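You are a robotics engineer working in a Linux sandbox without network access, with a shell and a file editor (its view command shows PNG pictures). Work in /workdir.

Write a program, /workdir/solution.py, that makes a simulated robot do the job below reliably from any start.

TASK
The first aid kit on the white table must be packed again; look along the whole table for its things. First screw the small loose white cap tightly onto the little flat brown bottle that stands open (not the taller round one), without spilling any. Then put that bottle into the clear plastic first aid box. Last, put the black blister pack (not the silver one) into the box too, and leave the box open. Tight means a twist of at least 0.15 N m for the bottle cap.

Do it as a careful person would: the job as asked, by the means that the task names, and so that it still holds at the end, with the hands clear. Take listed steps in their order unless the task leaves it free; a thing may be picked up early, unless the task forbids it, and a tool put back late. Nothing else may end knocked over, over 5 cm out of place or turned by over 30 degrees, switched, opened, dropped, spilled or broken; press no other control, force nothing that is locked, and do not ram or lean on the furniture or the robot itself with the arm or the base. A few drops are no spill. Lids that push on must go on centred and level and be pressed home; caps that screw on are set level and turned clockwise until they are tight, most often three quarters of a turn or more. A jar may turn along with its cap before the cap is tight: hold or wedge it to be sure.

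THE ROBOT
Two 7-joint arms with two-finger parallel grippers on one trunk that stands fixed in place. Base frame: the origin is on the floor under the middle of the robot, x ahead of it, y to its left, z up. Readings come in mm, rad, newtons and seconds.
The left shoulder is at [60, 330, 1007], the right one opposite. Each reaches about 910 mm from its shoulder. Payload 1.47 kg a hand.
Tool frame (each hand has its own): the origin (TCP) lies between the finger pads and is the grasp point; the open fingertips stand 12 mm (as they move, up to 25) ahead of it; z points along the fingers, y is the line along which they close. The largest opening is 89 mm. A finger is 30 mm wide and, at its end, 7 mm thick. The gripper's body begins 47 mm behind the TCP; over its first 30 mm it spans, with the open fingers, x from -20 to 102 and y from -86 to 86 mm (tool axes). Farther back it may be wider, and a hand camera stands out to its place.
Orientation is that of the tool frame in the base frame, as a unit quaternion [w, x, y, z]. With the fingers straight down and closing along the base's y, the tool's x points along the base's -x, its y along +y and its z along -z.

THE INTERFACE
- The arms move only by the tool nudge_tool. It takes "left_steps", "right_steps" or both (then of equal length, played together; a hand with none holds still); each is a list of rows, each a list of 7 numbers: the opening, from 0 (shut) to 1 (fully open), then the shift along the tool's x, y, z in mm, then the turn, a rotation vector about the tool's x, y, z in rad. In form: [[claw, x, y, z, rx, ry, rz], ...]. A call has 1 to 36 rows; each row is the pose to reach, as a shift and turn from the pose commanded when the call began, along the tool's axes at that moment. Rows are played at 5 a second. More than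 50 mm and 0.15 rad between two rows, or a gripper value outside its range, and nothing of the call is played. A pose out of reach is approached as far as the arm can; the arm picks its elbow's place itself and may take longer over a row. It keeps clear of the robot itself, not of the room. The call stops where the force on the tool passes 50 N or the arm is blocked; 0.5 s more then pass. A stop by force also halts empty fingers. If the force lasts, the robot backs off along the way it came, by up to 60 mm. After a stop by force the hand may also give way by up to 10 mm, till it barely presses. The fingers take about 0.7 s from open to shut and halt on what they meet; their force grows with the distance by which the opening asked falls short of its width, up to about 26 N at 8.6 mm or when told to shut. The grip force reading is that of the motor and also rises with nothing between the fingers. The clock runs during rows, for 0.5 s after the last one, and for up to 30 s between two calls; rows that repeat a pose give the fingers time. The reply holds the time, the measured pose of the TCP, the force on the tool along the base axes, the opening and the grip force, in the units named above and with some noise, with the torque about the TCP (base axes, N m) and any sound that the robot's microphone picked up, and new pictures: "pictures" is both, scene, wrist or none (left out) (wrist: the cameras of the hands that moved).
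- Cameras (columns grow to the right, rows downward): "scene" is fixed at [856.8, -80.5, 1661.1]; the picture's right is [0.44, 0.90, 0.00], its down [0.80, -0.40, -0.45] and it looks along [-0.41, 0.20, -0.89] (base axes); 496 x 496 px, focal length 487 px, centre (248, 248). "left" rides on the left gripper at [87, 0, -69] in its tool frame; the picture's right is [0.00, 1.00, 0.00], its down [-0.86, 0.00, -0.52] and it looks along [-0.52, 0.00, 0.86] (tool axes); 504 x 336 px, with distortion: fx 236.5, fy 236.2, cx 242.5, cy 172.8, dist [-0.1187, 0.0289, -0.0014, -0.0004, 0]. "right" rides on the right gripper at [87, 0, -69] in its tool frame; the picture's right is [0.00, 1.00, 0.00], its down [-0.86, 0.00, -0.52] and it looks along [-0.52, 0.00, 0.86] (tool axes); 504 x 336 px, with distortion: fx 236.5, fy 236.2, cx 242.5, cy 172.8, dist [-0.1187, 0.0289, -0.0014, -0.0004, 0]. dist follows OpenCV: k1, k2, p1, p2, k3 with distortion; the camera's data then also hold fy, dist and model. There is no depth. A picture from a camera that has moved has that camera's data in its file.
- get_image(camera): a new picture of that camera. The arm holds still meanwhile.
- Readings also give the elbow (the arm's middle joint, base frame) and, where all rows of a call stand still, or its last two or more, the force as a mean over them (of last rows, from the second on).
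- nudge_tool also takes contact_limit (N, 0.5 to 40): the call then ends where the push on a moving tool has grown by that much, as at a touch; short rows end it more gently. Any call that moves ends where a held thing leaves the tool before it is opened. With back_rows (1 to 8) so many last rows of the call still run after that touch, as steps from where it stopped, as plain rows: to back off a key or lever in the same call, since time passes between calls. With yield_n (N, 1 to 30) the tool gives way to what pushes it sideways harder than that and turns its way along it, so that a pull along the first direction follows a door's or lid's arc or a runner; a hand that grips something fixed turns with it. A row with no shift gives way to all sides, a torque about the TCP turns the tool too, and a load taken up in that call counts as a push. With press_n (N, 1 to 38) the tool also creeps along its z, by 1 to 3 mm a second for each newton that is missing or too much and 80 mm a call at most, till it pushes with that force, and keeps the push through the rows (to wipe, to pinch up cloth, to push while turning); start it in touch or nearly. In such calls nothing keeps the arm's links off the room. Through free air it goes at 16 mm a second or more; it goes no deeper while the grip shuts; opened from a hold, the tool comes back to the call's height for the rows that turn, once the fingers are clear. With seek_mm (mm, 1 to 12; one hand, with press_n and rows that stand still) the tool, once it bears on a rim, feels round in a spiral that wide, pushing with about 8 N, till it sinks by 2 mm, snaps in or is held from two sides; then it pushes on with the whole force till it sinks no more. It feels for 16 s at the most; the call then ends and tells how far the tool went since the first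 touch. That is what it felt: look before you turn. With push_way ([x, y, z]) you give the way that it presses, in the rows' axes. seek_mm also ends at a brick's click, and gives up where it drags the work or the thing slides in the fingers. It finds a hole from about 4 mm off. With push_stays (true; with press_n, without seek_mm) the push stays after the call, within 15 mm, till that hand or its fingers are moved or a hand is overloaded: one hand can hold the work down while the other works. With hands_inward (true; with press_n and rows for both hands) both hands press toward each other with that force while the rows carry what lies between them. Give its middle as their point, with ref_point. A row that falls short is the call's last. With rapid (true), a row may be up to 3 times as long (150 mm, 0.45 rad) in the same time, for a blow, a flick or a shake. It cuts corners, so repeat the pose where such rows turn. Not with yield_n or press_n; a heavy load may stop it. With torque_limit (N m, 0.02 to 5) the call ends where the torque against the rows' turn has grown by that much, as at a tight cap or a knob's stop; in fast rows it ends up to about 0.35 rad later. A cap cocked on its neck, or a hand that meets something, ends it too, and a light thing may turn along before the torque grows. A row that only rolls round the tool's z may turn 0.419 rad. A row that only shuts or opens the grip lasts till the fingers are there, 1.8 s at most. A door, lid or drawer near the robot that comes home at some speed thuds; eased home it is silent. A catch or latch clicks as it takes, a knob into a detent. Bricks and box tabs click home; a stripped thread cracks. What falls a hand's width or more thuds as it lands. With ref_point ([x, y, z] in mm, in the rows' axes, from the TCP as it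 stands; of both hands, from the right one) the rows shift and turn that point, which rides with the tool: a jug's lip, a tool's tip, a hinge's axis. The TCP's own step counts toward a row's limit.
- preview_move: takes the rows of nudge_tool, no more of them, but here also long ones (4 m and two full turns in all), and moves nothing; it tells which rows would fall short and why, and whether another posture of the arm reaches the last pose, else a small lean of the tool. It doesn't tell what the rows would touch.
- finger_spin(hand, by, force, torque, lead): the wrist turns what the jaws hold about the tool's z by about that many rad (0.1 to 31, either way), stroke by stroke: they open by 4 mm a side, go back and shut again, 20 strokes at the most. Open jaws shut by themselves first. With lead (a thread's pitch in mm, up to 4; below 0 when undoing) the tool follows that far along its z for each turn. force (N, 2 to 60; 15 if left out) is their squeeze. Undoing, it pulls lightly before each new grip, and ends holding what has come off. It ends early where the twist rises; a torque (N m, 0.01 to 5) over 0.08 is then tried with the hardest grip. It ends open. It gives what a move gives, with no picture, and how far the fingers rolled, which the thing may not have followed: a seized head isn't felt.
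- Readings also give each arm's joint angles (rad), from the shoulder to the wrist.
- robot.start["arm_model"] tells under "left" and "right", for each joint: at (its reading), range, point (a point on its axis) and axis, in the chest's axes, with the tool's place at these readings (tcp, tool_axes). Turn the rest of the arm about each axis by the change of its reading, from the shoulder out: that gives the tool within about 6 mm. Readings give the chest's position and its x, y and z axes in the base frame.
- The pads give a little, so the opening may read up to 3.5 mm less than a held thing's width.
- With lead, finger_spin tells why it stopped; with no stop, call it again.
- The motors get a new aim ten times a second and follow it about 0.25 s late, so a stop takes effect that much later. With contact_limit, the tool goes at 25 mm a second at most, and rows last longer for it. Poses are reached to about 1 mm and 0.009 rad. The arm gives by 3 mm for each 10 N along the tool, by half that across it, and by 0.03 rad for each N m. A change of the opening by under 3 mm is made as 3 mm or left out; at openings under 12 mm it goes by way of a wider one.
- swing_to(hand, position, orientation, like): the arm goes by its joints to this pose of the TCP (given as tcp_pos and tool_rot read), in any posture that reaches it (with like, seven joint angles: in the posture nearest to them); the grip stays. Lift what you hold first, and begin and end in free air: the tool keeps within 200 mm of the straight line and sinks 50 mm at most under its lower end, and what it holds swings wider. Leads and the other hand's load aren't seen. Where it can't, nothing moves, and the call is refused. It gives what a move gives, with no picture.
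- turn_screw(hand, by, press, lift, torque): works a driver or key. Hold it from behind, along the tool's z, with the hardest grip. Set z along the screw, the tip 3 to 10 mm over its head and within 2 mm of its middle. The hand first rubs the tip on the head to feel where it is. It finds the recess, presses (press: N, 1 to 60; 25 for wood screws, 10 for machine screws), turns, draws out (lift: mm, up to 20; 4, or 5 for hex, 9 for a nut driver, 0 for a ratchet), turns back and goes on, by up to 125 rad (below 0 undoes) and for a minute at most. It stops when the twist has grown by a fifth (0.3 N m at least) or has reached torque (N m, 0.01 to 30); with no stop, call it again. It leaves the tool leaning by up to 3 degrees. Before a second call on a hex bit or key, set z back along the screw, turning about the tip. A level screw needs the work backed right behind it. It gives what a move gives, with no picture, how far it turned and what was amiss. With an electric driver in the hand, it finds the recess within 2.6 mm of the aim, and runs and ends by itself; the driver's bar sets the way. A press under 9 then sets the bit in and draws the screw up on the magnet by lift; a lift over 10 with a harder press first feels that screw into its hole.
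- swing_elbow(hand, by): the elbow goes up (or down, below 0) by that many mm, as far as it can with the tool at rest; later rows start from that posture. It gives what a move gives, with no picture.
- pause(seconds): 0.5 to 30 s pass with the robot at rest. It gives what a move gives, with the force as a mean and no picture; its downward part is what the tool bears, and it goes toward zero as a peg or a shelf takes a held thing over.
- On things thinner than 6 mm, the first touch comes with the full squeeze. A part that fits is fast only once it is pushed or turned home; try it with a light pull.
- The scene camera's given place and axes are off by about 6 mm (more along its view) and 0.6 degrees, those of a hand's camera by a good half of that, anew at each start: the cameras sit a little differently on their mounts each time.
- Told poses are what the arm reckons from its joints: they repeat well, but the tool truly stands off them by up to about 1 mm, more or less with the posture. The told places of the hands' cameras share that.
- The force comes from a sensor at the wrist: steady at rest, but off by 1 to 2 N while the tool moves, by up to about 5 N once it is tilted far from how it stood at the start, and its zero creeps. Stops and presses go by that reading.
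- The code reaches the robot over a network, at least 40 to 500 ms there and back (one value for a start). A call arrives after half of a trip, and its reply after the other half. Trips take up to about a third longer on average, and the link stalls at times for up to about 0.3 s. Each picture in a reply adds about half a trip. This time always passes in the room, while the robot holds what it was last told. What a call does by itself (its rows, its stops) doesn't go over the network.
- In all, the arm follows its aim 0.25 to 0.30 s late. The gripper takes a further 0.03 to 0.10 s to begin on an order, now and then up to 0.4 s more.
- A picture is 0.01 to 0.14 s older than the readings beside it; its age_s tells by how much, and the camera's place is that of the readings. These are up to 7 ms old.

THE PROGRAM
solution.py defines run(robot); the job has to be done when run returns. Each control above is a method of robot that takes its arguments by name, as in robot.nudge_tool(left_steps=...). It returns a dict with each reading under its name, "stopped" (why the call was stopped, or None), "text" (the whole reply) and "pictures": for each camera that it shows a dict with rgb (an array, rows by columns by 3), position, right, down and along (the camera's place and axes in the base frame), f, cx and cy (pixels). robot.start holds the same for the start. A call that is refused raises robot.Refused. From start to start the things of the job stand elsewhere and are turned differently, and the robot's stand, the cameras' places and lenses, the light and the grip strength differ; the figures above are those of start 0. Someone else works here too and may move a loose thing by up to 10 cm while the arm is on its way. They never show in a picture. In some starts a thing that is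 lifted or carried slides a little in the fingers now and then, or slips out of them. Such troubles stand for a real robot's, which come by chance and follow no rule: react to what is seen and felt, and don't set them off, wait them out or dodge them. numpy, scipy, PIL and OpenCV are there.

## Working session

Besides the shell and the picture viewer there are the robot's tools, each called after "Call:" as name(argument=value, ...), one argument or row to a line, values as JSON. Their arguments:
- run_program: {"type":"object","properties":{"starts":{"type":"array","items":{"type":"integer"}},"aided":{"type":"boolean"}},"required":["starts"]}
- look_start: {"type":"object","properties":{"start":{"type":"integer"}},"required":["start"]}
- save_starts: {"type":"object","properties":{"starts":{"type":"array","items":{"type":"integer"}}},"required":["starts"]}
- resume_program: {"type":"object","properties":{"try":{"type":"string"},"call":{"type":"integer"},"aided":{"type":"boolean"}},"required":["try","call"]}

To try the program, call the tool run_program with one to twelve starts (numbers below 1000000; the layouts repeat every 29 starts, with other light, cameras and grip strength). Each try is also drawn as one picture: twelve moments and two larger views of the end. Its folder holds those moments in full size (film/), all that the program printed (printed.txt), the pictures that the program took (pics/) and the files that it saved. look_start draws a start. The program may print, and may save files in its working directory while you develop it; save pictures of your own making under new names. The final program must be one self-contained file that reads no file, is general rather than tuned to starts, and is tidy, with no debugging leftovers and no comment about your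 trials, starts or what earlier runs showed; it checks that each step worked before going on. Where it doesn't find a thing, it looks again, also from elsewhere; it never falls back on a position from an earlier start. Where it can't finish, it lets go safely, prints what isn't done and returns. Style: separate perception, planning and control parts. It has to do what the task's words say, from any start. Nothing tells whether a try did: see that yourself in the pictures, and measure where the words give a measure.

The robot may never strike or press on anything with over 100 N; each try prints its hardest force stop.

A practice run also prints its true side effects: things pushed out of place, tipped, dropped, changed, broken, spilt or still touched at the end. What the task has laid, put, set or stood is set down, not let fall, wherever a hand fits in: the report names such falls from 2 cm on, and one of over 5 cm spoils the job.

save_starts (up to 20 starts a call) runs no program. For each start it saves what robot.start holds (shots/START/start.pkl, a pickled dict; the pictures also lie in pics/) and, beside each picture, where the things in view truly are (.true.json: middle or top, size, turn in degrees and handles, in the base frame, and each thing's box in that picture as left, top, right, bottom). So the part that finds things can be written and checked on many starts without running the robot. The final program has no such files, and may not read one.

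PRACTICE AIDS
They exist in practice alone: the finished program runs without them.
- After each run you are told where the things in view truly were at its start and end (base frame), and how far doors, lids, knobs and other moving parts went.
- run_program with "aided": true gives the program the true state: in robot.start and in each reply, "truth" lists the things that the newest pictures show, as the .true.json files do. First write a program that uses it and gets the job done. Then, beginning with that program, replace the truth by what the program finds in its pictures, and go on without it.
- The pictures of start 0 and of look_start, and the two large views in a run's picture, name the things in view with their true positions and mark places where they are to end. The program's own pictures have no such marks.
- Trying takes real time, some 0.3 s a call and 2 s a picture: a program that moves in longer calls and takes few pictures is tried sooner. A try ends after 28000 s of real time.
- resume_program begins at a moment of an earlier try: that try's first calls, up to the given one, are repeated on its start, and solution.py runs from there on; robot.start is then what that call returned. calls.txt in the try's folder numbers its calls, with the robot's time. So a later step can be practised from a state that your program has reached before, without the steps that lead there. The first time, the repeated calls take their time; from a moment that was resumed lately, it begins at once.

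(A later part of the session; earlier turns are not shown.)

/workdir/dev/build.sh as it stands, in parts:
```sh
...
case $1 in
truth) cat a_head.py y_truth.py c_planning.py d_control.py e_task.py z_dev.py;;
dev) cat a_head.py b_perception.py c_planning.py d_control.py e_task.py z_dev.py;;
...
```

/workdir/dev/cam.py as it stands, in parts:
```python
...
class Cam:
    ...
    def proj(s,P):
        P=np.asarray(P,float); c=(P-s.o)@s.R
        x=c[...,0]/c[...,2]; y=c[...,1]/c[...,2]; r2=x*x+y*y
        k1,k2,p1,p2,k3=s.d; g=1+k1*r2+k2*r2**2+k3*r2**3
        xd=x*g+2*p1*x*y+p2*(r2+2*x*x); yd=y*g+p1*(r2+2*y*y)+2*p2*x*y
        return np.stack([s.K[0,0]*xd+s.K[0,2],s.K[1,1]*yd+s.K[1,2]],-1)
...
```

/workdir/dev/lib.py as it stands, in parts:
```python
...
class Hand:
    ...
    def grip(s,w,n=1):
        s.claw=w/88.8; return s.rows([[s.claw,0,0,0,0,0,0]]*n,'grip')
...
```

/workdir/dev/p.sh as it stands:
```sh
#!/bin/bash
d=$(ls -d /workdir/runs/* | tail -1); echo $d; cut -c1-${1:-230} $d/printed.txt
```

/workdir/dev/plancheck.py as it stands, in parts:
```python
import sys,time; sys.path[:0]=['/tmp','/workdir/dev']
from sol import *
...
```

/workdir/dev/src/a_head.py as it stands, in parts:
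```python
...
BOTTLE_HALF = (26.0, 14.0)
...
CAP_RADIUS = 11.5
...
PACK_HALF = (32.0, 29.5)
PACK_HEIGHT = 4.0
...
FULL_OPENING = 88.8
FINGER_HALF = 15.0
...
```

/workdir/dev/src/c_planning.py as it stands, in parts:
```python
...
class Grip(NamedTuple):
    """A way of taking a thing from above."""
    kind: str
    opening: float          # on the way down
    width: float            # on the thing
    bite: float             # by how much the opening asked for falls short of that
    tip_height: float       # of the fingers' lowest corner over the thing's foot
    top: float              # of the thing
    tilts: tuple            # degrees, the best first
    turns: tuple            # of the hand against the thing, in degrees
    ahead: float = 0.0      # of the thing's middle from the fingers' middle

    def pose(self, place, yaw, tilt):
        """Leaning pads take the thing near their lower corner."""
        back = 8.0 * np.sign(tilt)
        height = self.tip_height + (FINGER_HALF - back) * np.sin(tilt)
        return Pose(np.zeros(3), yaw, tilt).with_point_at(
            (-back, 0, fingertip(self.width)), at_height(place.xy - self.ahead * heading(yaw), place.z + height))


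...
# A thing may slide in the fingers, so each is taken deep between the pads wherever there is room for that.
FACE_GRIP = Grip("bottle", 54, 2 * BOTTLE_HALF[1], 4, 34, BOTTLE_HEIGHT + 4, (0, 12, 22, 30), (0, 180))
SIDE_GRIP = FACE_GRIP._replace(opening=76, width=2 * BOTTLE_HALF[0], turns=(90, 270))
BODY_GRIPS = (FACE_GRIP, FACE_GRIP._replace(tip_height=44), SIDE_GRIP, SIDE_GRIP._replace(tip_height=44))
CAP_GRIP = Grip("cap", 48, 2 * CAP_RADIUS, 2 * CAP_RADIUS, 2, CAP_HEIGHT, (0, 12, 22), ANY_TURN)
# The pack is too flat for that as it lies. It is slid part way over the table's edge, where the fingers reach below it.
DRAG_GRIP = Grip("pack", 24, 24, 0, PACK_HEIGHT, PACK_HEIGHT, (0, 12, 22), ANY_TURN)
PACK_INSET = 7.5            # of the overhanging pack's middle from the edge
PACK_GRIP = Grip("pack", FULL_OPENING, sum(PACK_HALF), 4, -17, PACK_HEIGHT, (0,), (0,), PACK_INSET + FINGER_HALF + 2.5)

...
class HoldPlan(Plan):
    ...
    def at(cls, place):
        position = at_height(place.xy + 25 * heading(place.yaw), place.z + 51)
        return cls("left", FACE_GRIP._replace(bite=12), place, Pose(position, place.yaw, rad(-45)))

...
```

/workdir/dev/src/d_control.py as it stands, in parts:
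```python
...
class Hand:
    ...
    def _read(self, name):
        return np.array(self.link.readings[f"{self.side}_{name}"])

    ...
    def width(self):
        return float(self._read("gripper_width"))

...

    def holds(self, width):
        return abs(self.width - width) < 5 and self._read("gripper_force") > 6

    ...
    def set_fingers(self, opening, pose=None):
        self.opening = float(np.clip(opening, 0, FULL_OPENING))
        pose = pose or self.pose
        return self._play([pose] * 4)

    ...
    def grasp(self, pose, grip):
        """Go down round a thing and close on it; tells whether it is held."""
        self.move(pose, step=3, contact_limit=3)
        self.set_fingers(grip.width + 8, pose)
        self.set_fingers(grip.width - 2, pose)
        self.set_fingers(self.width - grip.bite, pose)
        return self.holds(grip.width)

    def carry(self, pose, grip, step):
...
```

```bash
cd /workdir; for s in 2 5 9; do grep -E 'stow_pack.*(grasp|set_down|drag )|find pack' runs/028_start$s/log.txt | uniq | sed 's/ q\[[^]]*\]//; s/persist\///; s/stow_pack\///; s/transfer\///' | cut -c1-130; done; sed -n 62,75p runs/028_start21/log.txt | sed 's/ q\[[^]]*\]//; s/persist\///; s/cap_bottle\///' | cut -c1-170
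```

```text
    # find pack [716.0, 421.0, 732.0] 146.0 0
135 274.7 l slide_pack_to_edge/drag [517.2,391.5,759.3] y45 t0 F[1.4,0.5,4.3] Tz0.02 w23.9/0.1 e329  
136 275.7 l slide_pack_to_edge/drag [515.3,390.5,759.2] y45 t-0 F[-0.8,0.2,3.8] Tz0.01 w23.6/0.1 e328  
    # find pack [518.0, 394.0, 732.0] 177.0 0
147 293.1 l slide_pack_to_edge/drag [517.8,393.9,759.3] y15 t0 F[0.4,0.0,3.6] Tz0.01 w23.9/0.2 e329  
    # find pack [511.0, 394.0, 732.0] 180.0 0
163 316.1 l close_on/grasp/move [483.9,393.3,733.4] y0 t-0 F[-0.1,0.2,-0.2] Tz0.02 w88.5/0.1 e339  
164 317.8 l close_on/grasp/set_fingers [484.0,394.7,733.6] y0 t-0 F[-0.2,0.2,-0.1] Tz0.02 w69.5/0.0 e340  
165 319.5 l close_on/grasp/set_fingers [483.3,393.5,733.6] y0 t0 F[-0.2,0.2,-0.2] Tz0.02 w59.7/0.1 e339  
166 321.2 l close_on/grasp/set_fingers [484.6,393.7,733.8] y0 t0 F[0.0,0.1,0.7] Tz0.0 w58.5/18.3 e340  
172 337.2 l set_down [731.3,211.9,780.1] y1 t-0 F[-0.2,0.2,-0.3] Tz0.02 w58.5/17.8 e278  
173 341.8 l set_down [731.6,211.5,757.5] y1 t-0 F[0.1,0.1,0.4] Tz0.01 w58.5/17.5 e279 t hand): the force on the tool changed by as
174 343.5 l set_down/set_fingers [731.4,211.6,758.3] y1 t-0 F[-0.3,0.2,-0.2] Tz0.0 w68.8/0.0 e278  
    # find pack [759.0, 212.0, 738.0] -179.0 0
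    # find pack [525.0, 262.0, 732.0] -150.0 0
    # find pack [499.0, 214.0, 732.0] -153.0 0
140 249.2 l slide_pack_to_edge/drag [468.7,214.0,759.6] y-75 t0 F[0.5,0.4,4.3] Tz0.0 w23.9/0.2 e304  
    # find pack [463.0, 214.0, 732.0] -179.0 0
156 270.5 l close_on/grasp/move [433.9,213.3,733.4] y-0 t-0 F[-0.1,-0.1,0.4] Tz-0.01 w88.8/0.0 e293  
157 272.0 l close_on/grasp/set_fingers [434.4,214.2,733.6] y-0 t-0 F[0.0,-0.2,0.1] Tz-0.01 w69.9/0.1 e293  
158 273.6 l close_on/grasp/set_fingers [434.4,214.3,733.6] y0 t-0 F[-0.1,-0.1,0.2] Tz-0.01 w60.0/0.0 e294  
159 275.1 l close_on/grasp/set_fingers [433.5,213.5,733.8] y0 t-0 F[0.0,-0.1,0.5] Tz-0.01 w58.4/17.8 e294  
164 288.0 l set_down [680.8,211.8,779.5] y1 t-0 F[0.1,-0.1,0.3] Tz0.0 w58.4/18.2 e282  
165 292.0 l set_down [681.0,211.7,757.9] y1 t-0 F[0.2,-0.2,0.6] Tz-0.01 w58.4/18.2 e282 t hand): the force on the tool changed by 
166 293.5 l set_down/set_fingers [681.0,211.7,757.9] y1 t-0 F[-0.1,-0.2,0.4] Tz-0.01 w68.8/0.1 e282  
    # find pack [709.0, 213.0, 738.0] -179.0 0
    # find pack [363.0, 403.0, 732.0] 61.0 0
142 304.6 l slide_pack_to_edge/drag [359.7,185.6,759.4] y35 t0 F[-0.1,1.2,4.1] Tz0.01 w23.7/0.6 e305  
143 309.8 l slide_pack_to_edge/drag [353.6,72.8,759.5] y45 t-0 F[0.0,1.1,3.3] Tz0.0 w23.7/0.1 e274  
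    # find pack [335.0, 98.0, 732.0] 84.0 0
154 330.2 l slide_pack_to_edge/drag [318.4,67.1,759.5] y-30 t0 F[0.5,-0.1,3.0] Tz0.0 w23.7/0.0 e270  
    # find pack [312.0, 70.0, 732.0] 91.0 0
170 355.4 l close_on/grasp/move [285.3,69.8,733.3] y0 t0 F[0.0,-0.1,0.2] Tz0.0 w88.8/0.2 e257  
171 357.1 l close_on/grasp/set_fingers [285.2,70.1,733.2] y0 t-0 F[0.0,-0.1,0.1] Tz0.0 w69.9/0.0 e257  
172 358.9 l close_on/grasp/set_fingers [284.5,69.2,733.3] y0 t0 F[0.0,-0.1,0.6] Tz0.0 w63.6/18.6 e257  
173 360.8 l close_on/grasp/set_fingers [285.1,69.9,734.4] y0 t-0 F[-0.1,0.0,0.2] Tz0.0 w63.6/18.5 e258  
178 375.7 l set_down [527.1,208.5,779.8] y1 t0 F[0.0,-0.1,0.1] Tz0.01 w63.6/19.0 e272  
179 380.0 l set_down [527.9,208.5,756.7] y1 t-0 F[0.3,-0.1,0.7] Tz0.0 w63.6/18.9 e267 t hand): the force on the tool changed by as
180 381.8 l set_down/set_fingers [527.9,208.3,756.7] y1 t-0 F[0.1,0.1,0.1] Tz0.01 w73.6/0.0 e265  
    # find pack [555.0, 208.0, 738.0] 91.0 0
51 82.2 r seat_cap/carry/carry [590.6,-13.8,879.1] y-20 t0 F[-0.8,0.0,-0.2] Tz-0.01 w22.9/20.7 e-236  
52 seat_cap/view pic right
    # find bottle [591.0, -13.0, 774.0] 120.0 0
    # find cap [591.0, -14.0, 858.0] 26.0 0
53 84.3 r seat_cap/move [590.5,-12.7,853.1] y-20 t-0 F[-0.4,0.1,-0.3] Tz0.0 w22.9/20.6 e-233  
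54 87.6 r seat_cap/feel_down [590.9,-12.9,844.3] y-20 t-0 F[0.1,0.0,0.4] Tz-0.01 w22.9/21.2 e-232 ht hand): the force on the tool changed by as much as was asked; the com
55 92.3 r seat_cap/seek [589.2,-11.7,839.0] y-20 t-0 F[-0.6,-1.0,0.4] Tz-0.02 w22.9/20.6 e-230 t hand): it sank and bears again,or is held from two sides; the commande 
56 93.7 r seat_cap/move [589.8,-11.6,850.8] y-20 t-0 F[0.0,-0.4,0.1] Tz0.0 w22.9/21.6 e-231  
57 95.0 r seat_cap/carry/carry [590.7,-14.1,879.4] y-20 t0 F[-0.5,-0.4,-0.4] Tz-0.01 w22.9/20.6 e-235  
58 seat_cap/view pic right
    # find bottle [591.0, -13.0, 774.0] 120.0 0
    # find cap [592.0, -15.0, 857.0] 29.0 1
59 97.1 r seat_cap/move [589.7,-11.5,853.6] y-20 t0 F[-0.1,0.4,-0.1] Tz0.0 w22.9/20.5 e-232  
60 99.7 r seat_cap/feel_down [589.9,-11.3,846.6] y-20 t0 F[-0.4,-0.1,0.2] Tz0.0 w22.9/21.2 e-231 ht hand): the force on the tool changed by as much as was asked; the comm
```

```bash
cd /workdir/dev/src; python3 - <<'E'
s=open('c_planning.py').read()
s=s.replace("    bite: float             # by how much the opening asked for falls short of that\n","    closing: tuple          # openings to ask for, one after another, until the grip is firm\n")
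s=s.replace("2 * BOTTLE_HALF[1], 4, 34,","2 * BOTTLE_HALF[1], (24, 19), 34,").replace("width=2 * BOTTLE_HALF[0], turns","width=2 * BOTTLE_HALF[0], closing=(47, 42), turns")
s=s.replace("2 * CAP_RADIUS, 2 * CAP_RADIUS, 2,","2 * CAP_RADIUS, (0,), 2,").replace('Grip("pack", 24, 24, 0,','Grip("pack", 24, 24, (),')
s=s.replace('PACK_GRIP = Grip("pack", FULL_OPENING, sum(PACK_HALF), 4, -17, PACK_HEIGHT, (0,), (0,), PACK_INSET + FINGER_HALF + 2.5)','''PACK_GRIP = Grip("pack", FULL_OPENING, sum(PACK_HALF), (60, 55, 50), -17, PACK_HEIGHT, (0,), (0,),
                 ahead=PACK_INSET + FINGER_HALF + 2.5)''').replace("_replace(bite=12)","_replace(closing=(0,))")
open('c_planning.py','w').write(s)
s=open('d_control.py').read()
s=s.replace('''        self.set_fingers(grip.width - 2, pose)
        self.set_fingers(self.width - grip.bite, pose)
        return self.holds(grip.width)
''','''        for opening in grip.closing:
            self.set_fingers(opening, pose)
            if self.holds(grip.width, 12):
                break
        return self.holds(grip.width)
''').replace('''def holds(self, width):
        return abs(self.width - width) < 5 and self._read("gripper_force") > 6''','''def holds(self, width, squeeze=6.0):
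        return abs(self.width - width) < 5 and self._read("gripper_force") > squeeze''')
open('d_control.py','w').write(s)
E
cd /workdir; cat > dev/ds.py <<'E'
import pickle,glob,numpy as np,cv2,os,re
def runs(pat='0[2-9]*'):
    return [r for r in sorted(glob.glob(f'/workdir/runs/{pat}_start*')) if os.path.exists(r+'/shots.pkl')]
_c={}
def load(r):
    if not r.startswith('/'): r='/workdir/runs/'+r
    if r not in _c: _c[r]=pickle.load(open(r+'/shots.pkl','rb'))
    return _c[r]
def sheet(imgs,path='/workdir/v/a.png',cols=3,gain=1.,labels=None):
    h=max(i.shape[0] for i in imgs); w=max(i.shape[1] for i in imgs); out=np.zeros((h*-(-len(imgs)//cols),w*cols,3),'uint8')
    for k,i in enumerate(imgs):
        if i.ndim==2: i=np.dstack([i]*3)
        i=np.clip(i*gain,0,255).astype('uint8').copy()
        if labels: cv2.putText(i,str(labels[k]),(3,12),0,.42,(255,255,0),1)
        out[k//cols*h:k//cols*h+i.shape[0],k%cols*w:k%cols*w+i.shape[1]]=i
    cv2.imwrite(path,out[...,::-1])
E
cat > /tmp/t.py <<'E'
import sys; sys.path[:0]=['/workdir/dev']
from ds import *
S=load('028_start2')['shots']
for k,s in enumerate(S): print(k,s['n'],s['cam'],s['tag'].replace('persist/','')[-50:],s['tcp_pos'],s['gripper_width'])
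idx=[1,2,3,4,5,6,7,8,9,10,11,12]
sheet([S[i]['pic']['rgb'] for i in idx],labels=idx,gain=1.3)
print({k:v for k,v in S[1]['pic'].items() if k!='rgb'})
E
python3 /tmp/t.py
```

```text
0 1 scene look_round/survey/scene_view None None
1 3 left look_round/survey/look_from/view [560.4, 250.1, 999.4] 88.9
2 5 right look_round/survey/look_from/view [559.6, -199.9, 1000.0] 88.9
3 7 left look_round/survey/look_from/view [700.0, 199.8, 999.7] 88.9
4 9 right look_round/survey/look_from/view [700.4, -159.9, 999.9] 88.9
5 14 left tle/transfer/reach/look_and_adjust/look_again/view [535.7, 169.3, 876.9] 54.0
6 16 left tle/transfer/reach/look_and_adjust/look_again/view [536.1, 168.2, 851.9] 54.0
7 30 left /hold_bottle/reach/look_and_adjust/look_again/view [502.2, 68.5, 858.3] 54.3
8 32 left /hold_bottle/reach/look_and_adjust/look_again/view [525.7, 32.2, 816.5] 54.3
9 40 right cap_bottle/reach/look_and_adjust/look_again/view [609.7, -111.3, 878.1] 48.6
10 42 right cap_bottle/reach/look_and_adjust/look_again/view [611.0, -108.9, 776.6] 48.6
11 50 right cap_bottle/seat_cap/view [554.8, -19.7, 878.5] 22.8
12 84 left stow_bottle/inspect_box/look_from/view [705.9, 180.9, 949.7] 88.9
13 87 left stow_bottle/inspect_box/look_from/view [706.4, 240.6, 949.8] 88.9
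14 91 left tle/transfer/reach/look_and_adjust/look_again/view [557.0, -21.1, 879.5] 54.0
15 93 left tle/transfer/reach/look_and_adjust/look_again/view [557.4, -21.6, 854.8] 54.0
16 110 left stow_bottle/inspect_box/look_from/view [705.9, 181.0, 949.7] 88.9
17 113 left stow_bottle/inspect_box/look_from/view [706.2, 240.8, 949.8] 88.9
18 116 left stow_pack/find_edge/look_from/view [655.8, 229.9, 1009.8] 88.9
19 118 left stow_pack/find_edge/look_from/view [656.1, 300.0, 949.4] 88.9
20 130 left pack_to_edge/reach/look_and_adjust/look_again/view [722.7, 417.2, 880.8] 23.9
21 132 left pack_to_edge/reach/look_and_adjust/look_again/view [722.4, 416.1, 767.6] 23.9
22 138 left stow_pack/slide_pack_to_edge/look_again/view [516.6, 391.0, 879.1] 23.9
23 142 left pack_to_edge/reach/look_and_adjust/look_again/view [525.3, 393.6, 879.4] 23.9
24 144 left pack_to_edge/reach/look_and_adjust/look_again/view [525.8, 393.3, 767.7] 23.9
25 149 left stow_pack/slide_pack_to_edge/look_again/view [517.2, 393.7, 878.0] 23.9
26 153 left stow_pack/inspect_box/look_from/view [705.7, 180.6, 950.1] 88.5
27 155 left stow_pack/inspect_box/look_from/view [705.8, 241.8, 949.8] 88.5
28 159 left ack/transfer/reach/look_and_adjust/look_again/view [483.1, 394.4, 866.3] 88.5
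29 161 left ack/transfer/reach/look_and_adjust/look_again/view [483.7, 392.9, 755.1] 88.5
30 179 left stow_pack/inspect_box/look_from/view [706.1, 181.1, 950.4] 88.9
31 181 left stow_pack/inspect_box/look_from/view [706.2, 240.7, 950.2] 88.9
{'position': array([ 609.7,  250.8, 1097.1]), 'right': array([ 0.0014, -1.    ,  0.004 ]), 'down': array([-0.9941, -0.001 ,  0.1081]), 'along': array([-0.1081, -0.0041, -0.9941]), 'f': 236.5, 'cx': 242.5, 'cy': 172.8, 'fy': 236.2, 'dist': array([-0.1187,  0.0289, -0.0014, -0.0004,  0.    ]), 'model': 'radial', 'age_s': 0.079}
```

View /workdir/v/a.png

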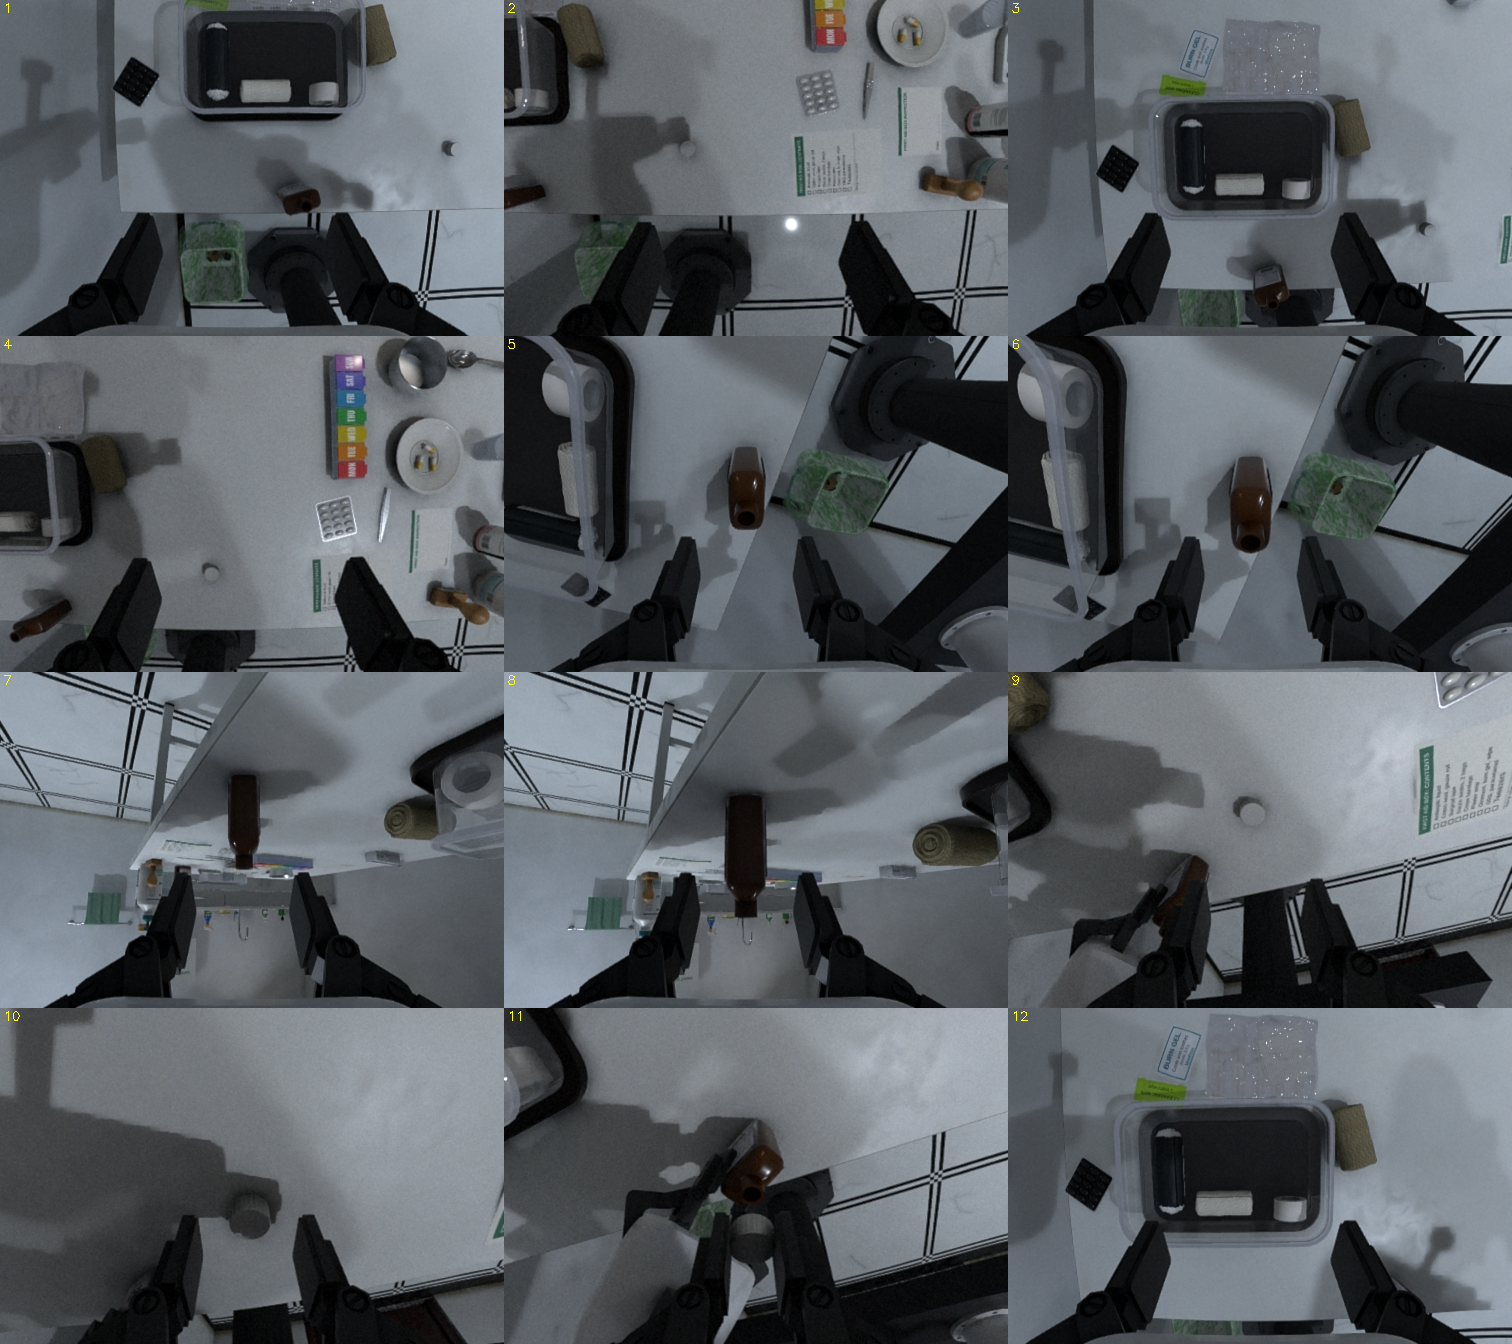

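```bash
cd /workdir; cat > /tmp/t.py <<'E'
import sys; sys.path[:0]=['/workdir/dev']
from ds import *
S=load('028_start2')['shots']
idx=[14,15,16,18,20,21,22,28,29,30,31]
sheet([S[i]['pic']['rgb'] for i in idx]+[S[0]['pic']['rgb'][160:]],labels=idx+[0],gain=1.3)
E
python3 /tmp/t.py
```

```text
(no output)
```

View /workdir/v/a.png

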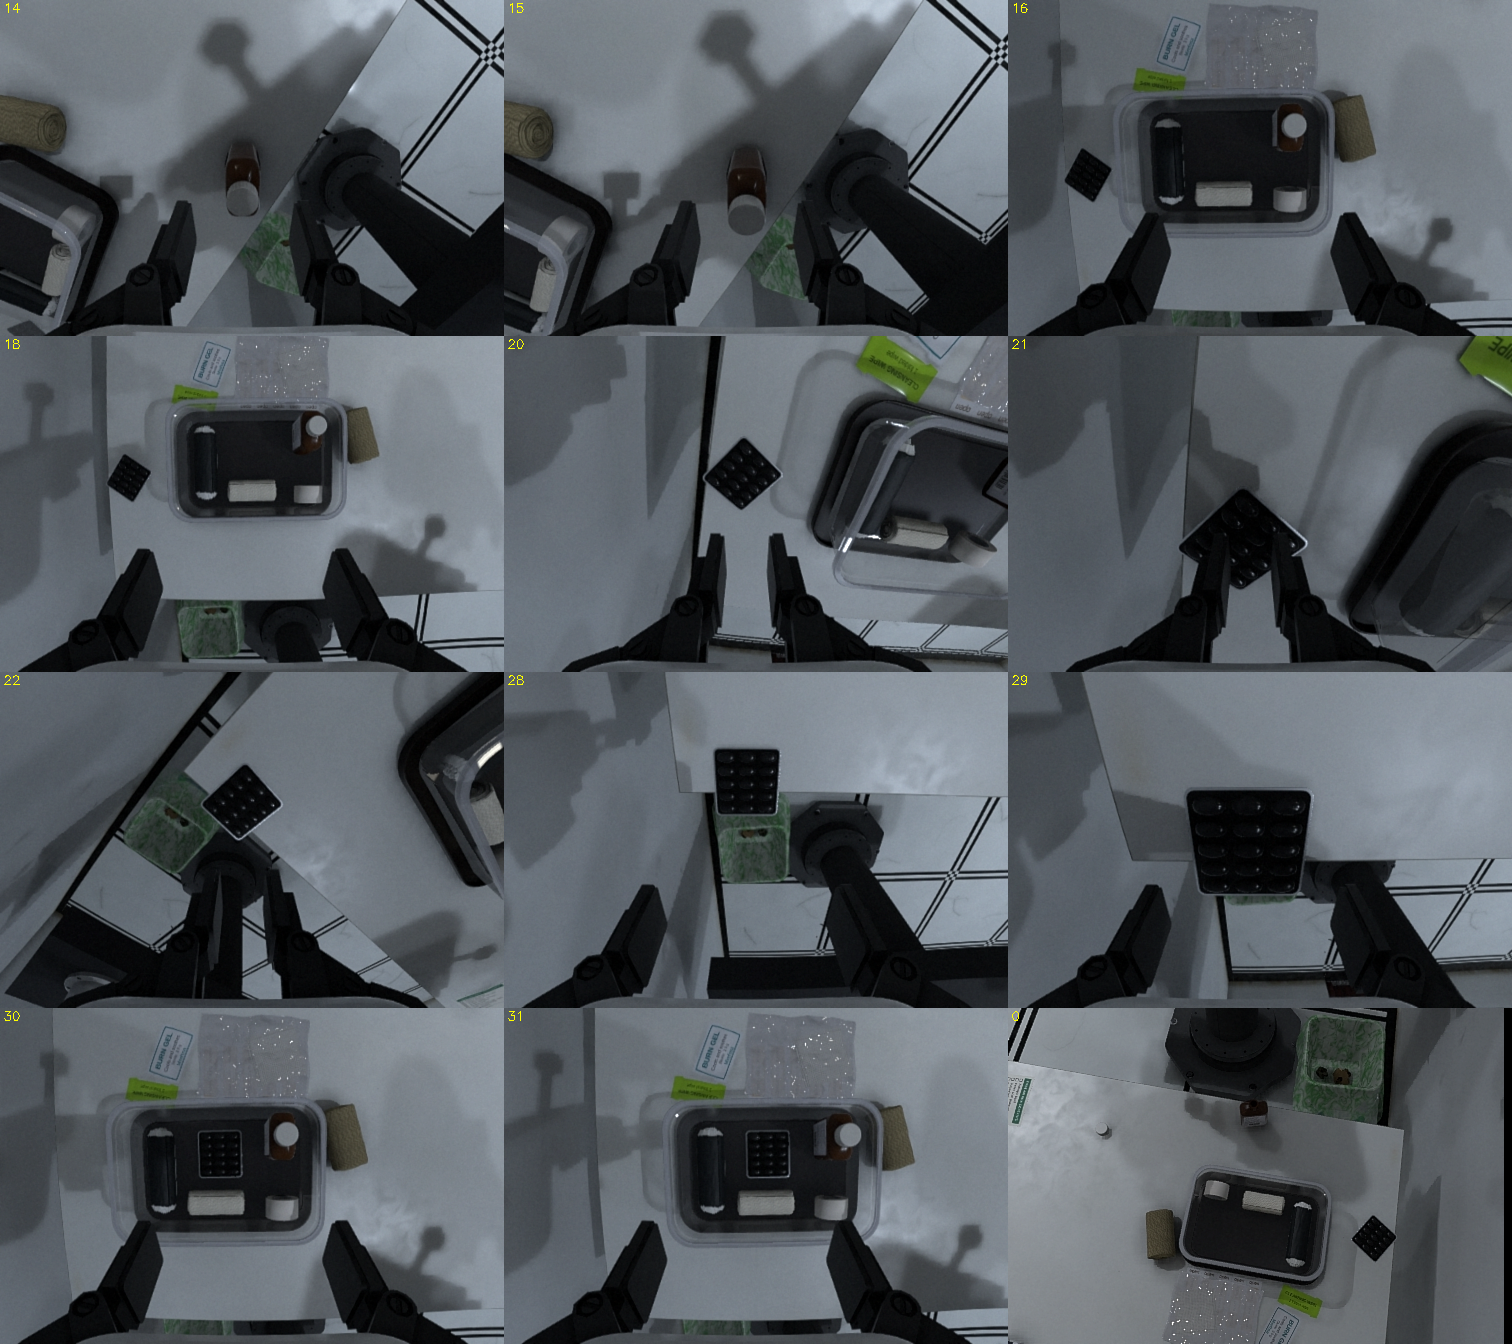

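```bash
cd /workdir; python3 -c "import cv2; print(cv2.__version__, hasattr(cv2,'SIFT_create'))"; cat shots/0/pics/000_left.true.json | cut -c1-900; cat > /tmp/t.py <<'E'
import sys; sys.path[:0]=['/workdir/dev']
from ds import *; import cam
from scipy.spatial.transform import Rotation as Ro
out=[]
for r,i in(('028_start2',12),('028_start9',3),('028_start21',10),('028_start5',21)):
    s=load(r)['shots'][i]; c=cam.Cam(s['pic']); A=Ro.from_quat(np.roll(s['tool_rot'],-1)).as_matrix(); w=s['gripper_width']; tip=np.sqrt(55**2-(w/2-8.9)**2)-30
    im=cv2.resize(np.clip((s['pic']['rgb']/255.)**.55*300,0,255).astype('uint8'),None,fx=4,fy=4,interpolation=cv2.INTER_CUBIC)
    for sg in(1,-1):
        for P in([(15,0,-45),(15,0,0),(-15,0,0),(-15,0,-45)],[(15,0,0),(15,7,0),(15,7,-10)]):
            P=np.array(P,float); P[:,1]=(P[:,1]+w/2)*sg; P[:,2]+=tip
            uv=c.proj(P@A.T+s['tcp_pos']); cv2.polylines(im,[np.round((uv+.5)*4-.5).astype('int32')],False,(255,0,0),1)
    out.append(im[190*4:,60*4:430*4])
sheet(out[:3],cols=1)
E
python3 /tmp/t.py
```

```text
4.12.0 True
{"time_s": 0.0, "things": [{"name": "antiseptic bottle", "centre": [640.0, -48.0, 773.0], "size": [52.0, 28.0, 87.0], "yaw": -103.0, "tilt": 0, "foot_top_z": [730.0, 817.0], "box": [62, 200, 107, 242]}, {"name": "first aid box", "centre": [736.0, 211.0, 770.0], "size": [162.0, 240.0, 74.0], "yaw": 1.0, "tilt": 0, "foot_top_z": [733.0, 807.0], "box": [153, 219, 282, 293]}, {"name": "blister pack", "centre": [592.0, 322.0, 732.0], "size": [64.0, 59.0, 4.0], "yaw": -7.0, "tilt": 0, "foot_top_z": [730.0, 734.0], "box": [259, 172, 296, 203]}, {"name": "bottle cap", "centre": [610.0, -110.0, 737.0], "size": [23.0, 23.0, 14.0], "yaw": 0.0, "tilt": 0, "foot_top_z": [730.0, 744.0], "box": [53, 189, 68, 203]}, {"name": "gauze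 bandage", "centre": [694.0, 217.0, 751.0], "corners": [[706.0, 251.0, 747.0], [681.0, 251.0, 754.0], [682.0, 181.0, 747.0], [707.0, 182.0, 747.0]], "top_z": 765.0, "box": [20
```

View /workdir/v/a.png

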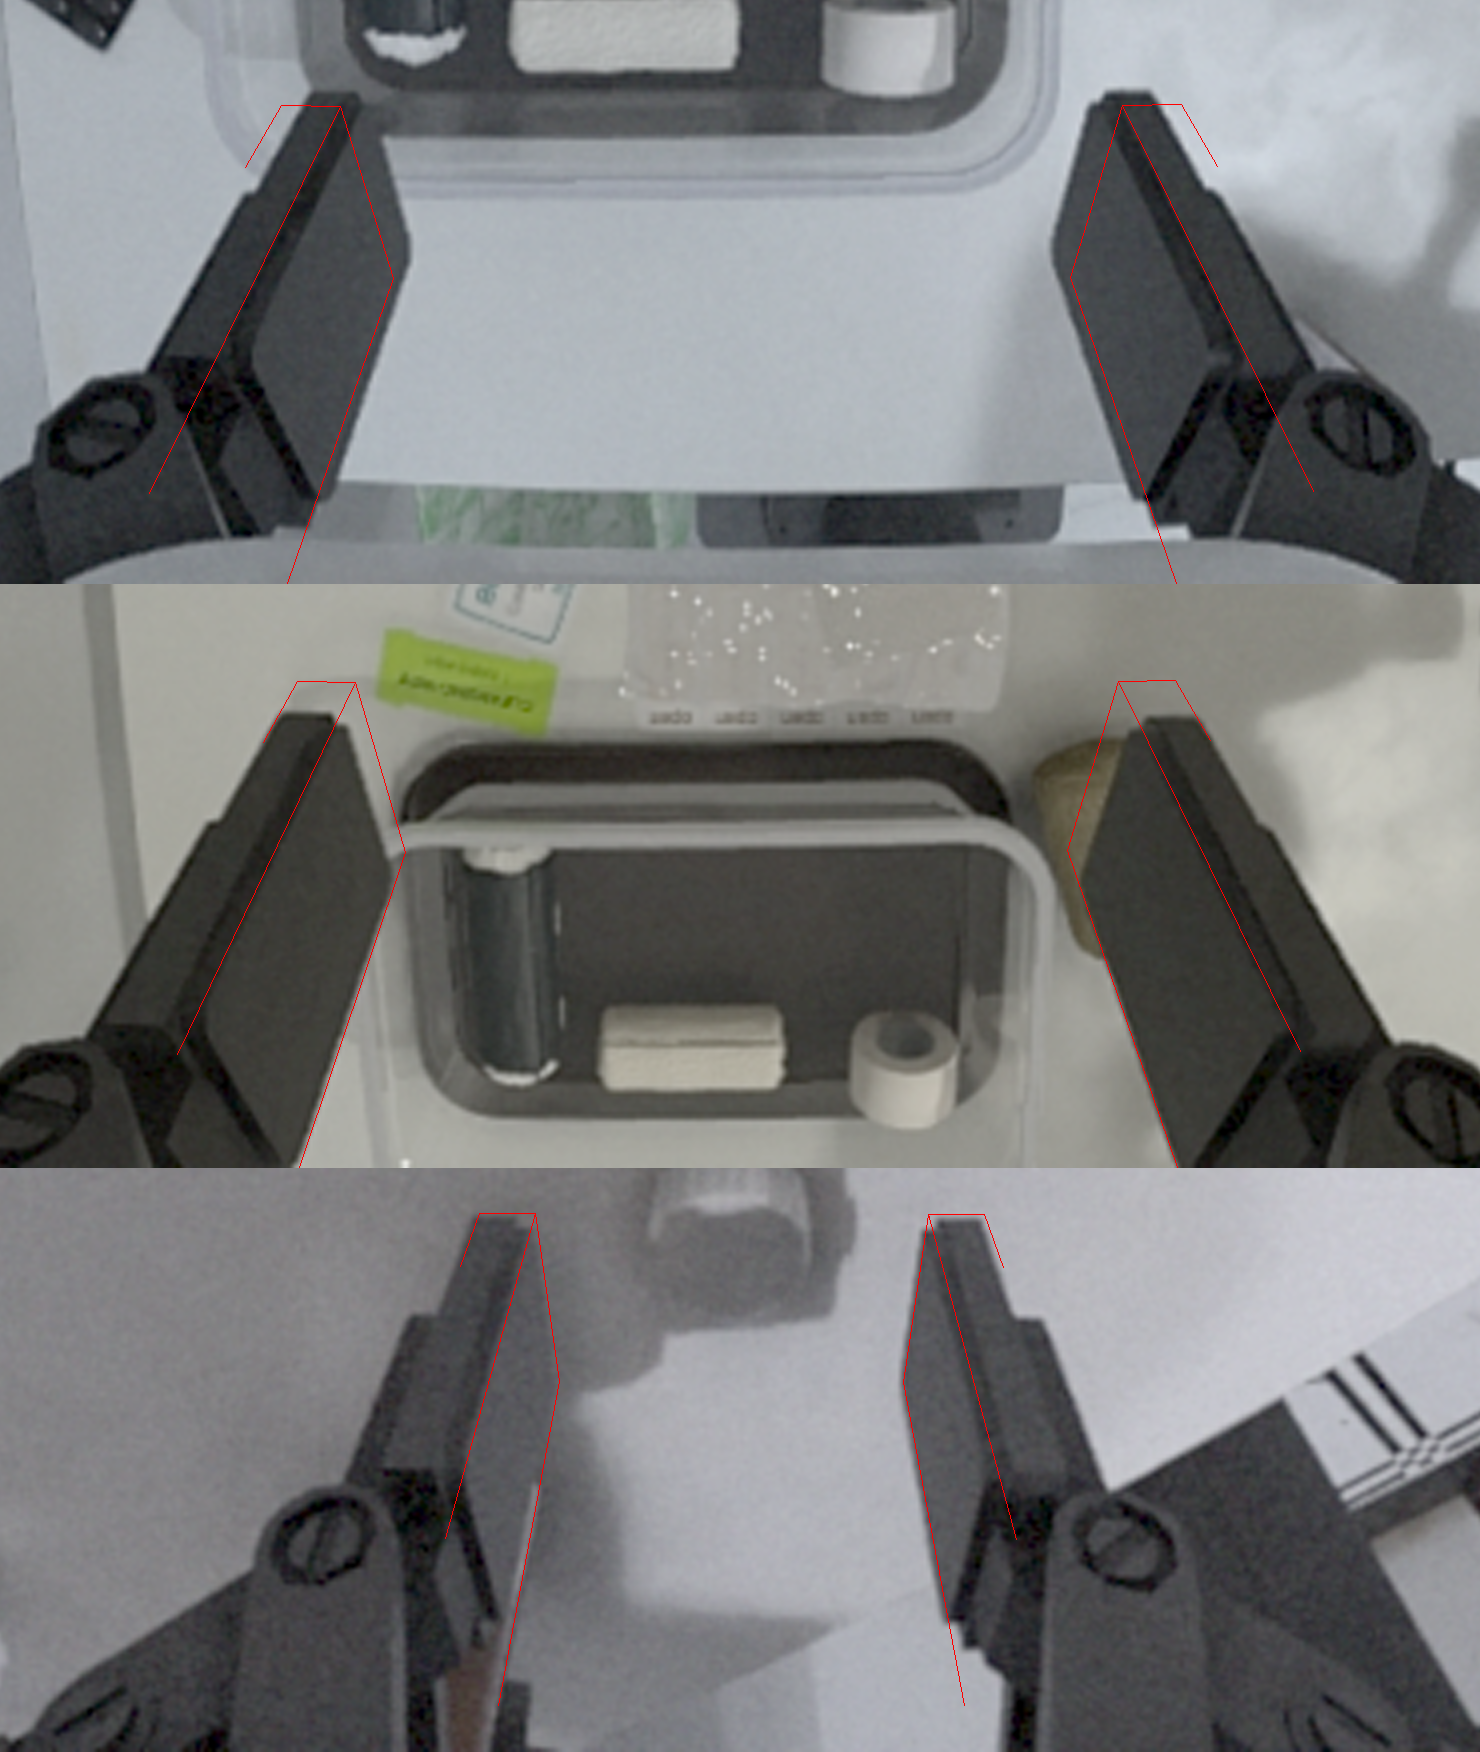

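```bash
cd /workdir; cat > dev/sfm.py <<'E'
import sys; sys.path[:0]=['/workdir/dev']
from ds import *; import cam
from scipy.spatial.transform import Rotation as Ro
from scipy import optimize
from itertools import combinations
sift=cv2.SIFT_create(1500,contrastThreshold=0.02)
def feats(s):
    if 'kp' not in s:
        g=cv2.cvtColor(s['pic']['rgb'],cv2.COLOR_RGB2GRAY).astype('float32'); g=np.clip((g/np.percentile(g,95))**.6*220,0,255).astype('uint8')
        m=np.full(g.shape,255,'uint8'); m[195:,:]=0; m[195:300,200:290]=255 if s['gripper_width']>70 else 0
        k,d=sift.detectAndCompute(g,m); s['kp']=np.array([p.pt for p in k]).reshape(-1,2)-.25; s['de']=d
        c=cam.Cam(s['pic']); s['A']=Ro.from_quat(np.roll(s['tool_rot'],-1)).as_matrix(); r=c.ray(s['kp']) if len(k) else np.zeros((0,3)); s['ray']=(r/np.linalg.norm(r,axis=1,keepdims=True))@s['A']; s['o']=c.o
def pairs(S):
    out=[]
    for s in S: feats(s)
    for a,b in combinations(S,2):
        if len(a['kp'])<5 or len(b['kp'])<5 or np.linalg.norm(a['o']-b['o'])<40: continue
        m=[(x.queryIdx,x.trainIdx) for x,y in cv2.BFMatcher().knnMatch(a['de'],b['de'],k=2) if x.distance<.75*y.distance]
        if len(m)<4: continue
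        i,j=np.array(m).T; P=(a,b,a['ray'][i],b['ray'][j]); ok=np.abs(res(np.zeros(6),[P]))<10
        if ok.sum()>3: out.append((a,b,P[2][ok],P[3][ok]))
    return out
def res(x,PP):
    R=Ro.from_rotvec(x[3:]/300).as_matrix(); out=[]
    for a,b,u,v in PP:
        u=u@R.T@a['A'].T; v=v@R.T@b['A'].T; t=b['o']+b['A']@x[:3]-a['o']-a['A']@x[:3]; t/=np.linalg.norm(t)
        n1=np.cross(t,u); n2=np.cross(t,v)
        out.append(236*np.einsum('ij,ij->i',n1,v)/np.sqrt((n1**2).sum(1)+(n2**2).sum(1)+1e-9))
    return np.concatenate(out)
def calib(S):
    PP=pairs(S); x=np.zeros(6)
    for sc in(2,.7,.3):
        r=optimize.least_squares(lambda x:np.r_[res(x,PP),x*.05],x,loss='cauchy',f_scale=sc); x=r.x
    e=np.abs(r.fun); sd=np.sqrt(np.diag(np.linalg.inv(r.jac.T@r.jac)))*.3
    return x,sd,len(e),np.median(e)
if __name__=='__main__':
  np.set_printoptions(precision=1,suppress=True,linewidth=200)
  for r in runs('028'):
    for c in('left','right'):
        S=[s for s in load(r)['shots'] if s['cam']==c]
        x,sd,n,m=calib(S); print(r[-8:],c,x,sd,n,round(m,2))
        if c=='left':
            for k in(0,1): print('     half',*calib(S[k::2])[:3])
E
python3 dev/sfm.py
```

```text
8_start2 left [ 6.3 -1.6 -9.  -0.8 -0.3  0.3] [0.6 0.2 0.4 0.1 0.2 0.1] 3108 0.33
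     half [ 7.1 -2.3 -8.  -1.  -0.7  0. ] [1.2 0.9 0.8 0.2 0.3 0.4] 489
     half [ 3.5  9.5  0.3  1.4 -0.   1.1] [1.3 0.4 1.7 0.2 0.4 0.3] 503
8_start2 right [ 19.7  -1.4  -0.6 -12.1   2.8  -4.6] [1.5 5.5 3.4 0.9 1.3 0.9] 92 0.71
_start21 left [-0.7 -2.9  1.5 -0.1  0.1 -0.9] [0.3 0.2 0.3 0.1 0.1 0.1] 11679 0.37
     half [-1.2 -3.6  0.7 -0.1 -0.  -0.5] [0.5 0.3 0.7 0.1 0.2 0.2] 3069
     half [ 2.6 -5.7  3.8 -0.6 -0.2 -1.3] [0.5 0.4 0.6 0.2 0.2 0.2] 2633
_start21 right [ 3.   3.6 -1.5  1.9 -0.4 -0.9] [0.4 0.4 0.8 0.3 0.3 0.2] 1200 0.46
8_start5 left [ 3.4  1.6  5.  -2.4 -2.5  0.6] [0.3 0.2 0.5 0.2 0.2 0.1] 2542 0.51
     half [ 4.1  0.7  6.1 -3.6 -3.6  0.1] [0.4 0.3 0.7 0.3 0.3 0.3] 716
     half [ 5.1  0.8 -5.6 -2.6 -2.2  0.4] [0.6 0.6 1.5 0.4 0.5 0.3] 474
8_start5 right [-17.6 -27.3  20.7   1.8   2.6  -1.9] [1.8 3.7 3.4 1.1 1.6 0.9] 79 0.66
8_start9 left [ 0.7 -1.3  1.3  0.9 -0.1 -1.8] [0.3 0.2 2.  0.2 0.2 0.1] 2964 0.23
     half [ 5.9 -4.1 -0.7  0.7 -1.1 -1.6] [0.4 0.5 6.  0.5 0.5 0.2] 641
     half [ 7.6 -4.4 11.5  0.3 -1.4 -3.1] [0.5 0.6 2.9 0.5 0.3 0.2] 372
8_start9 right [ 2.5  0.4 -1.2  0.1 -0.3  1.7] [1.1 1.  1.5 0.5 0.8 0.3] 277 0.44
```

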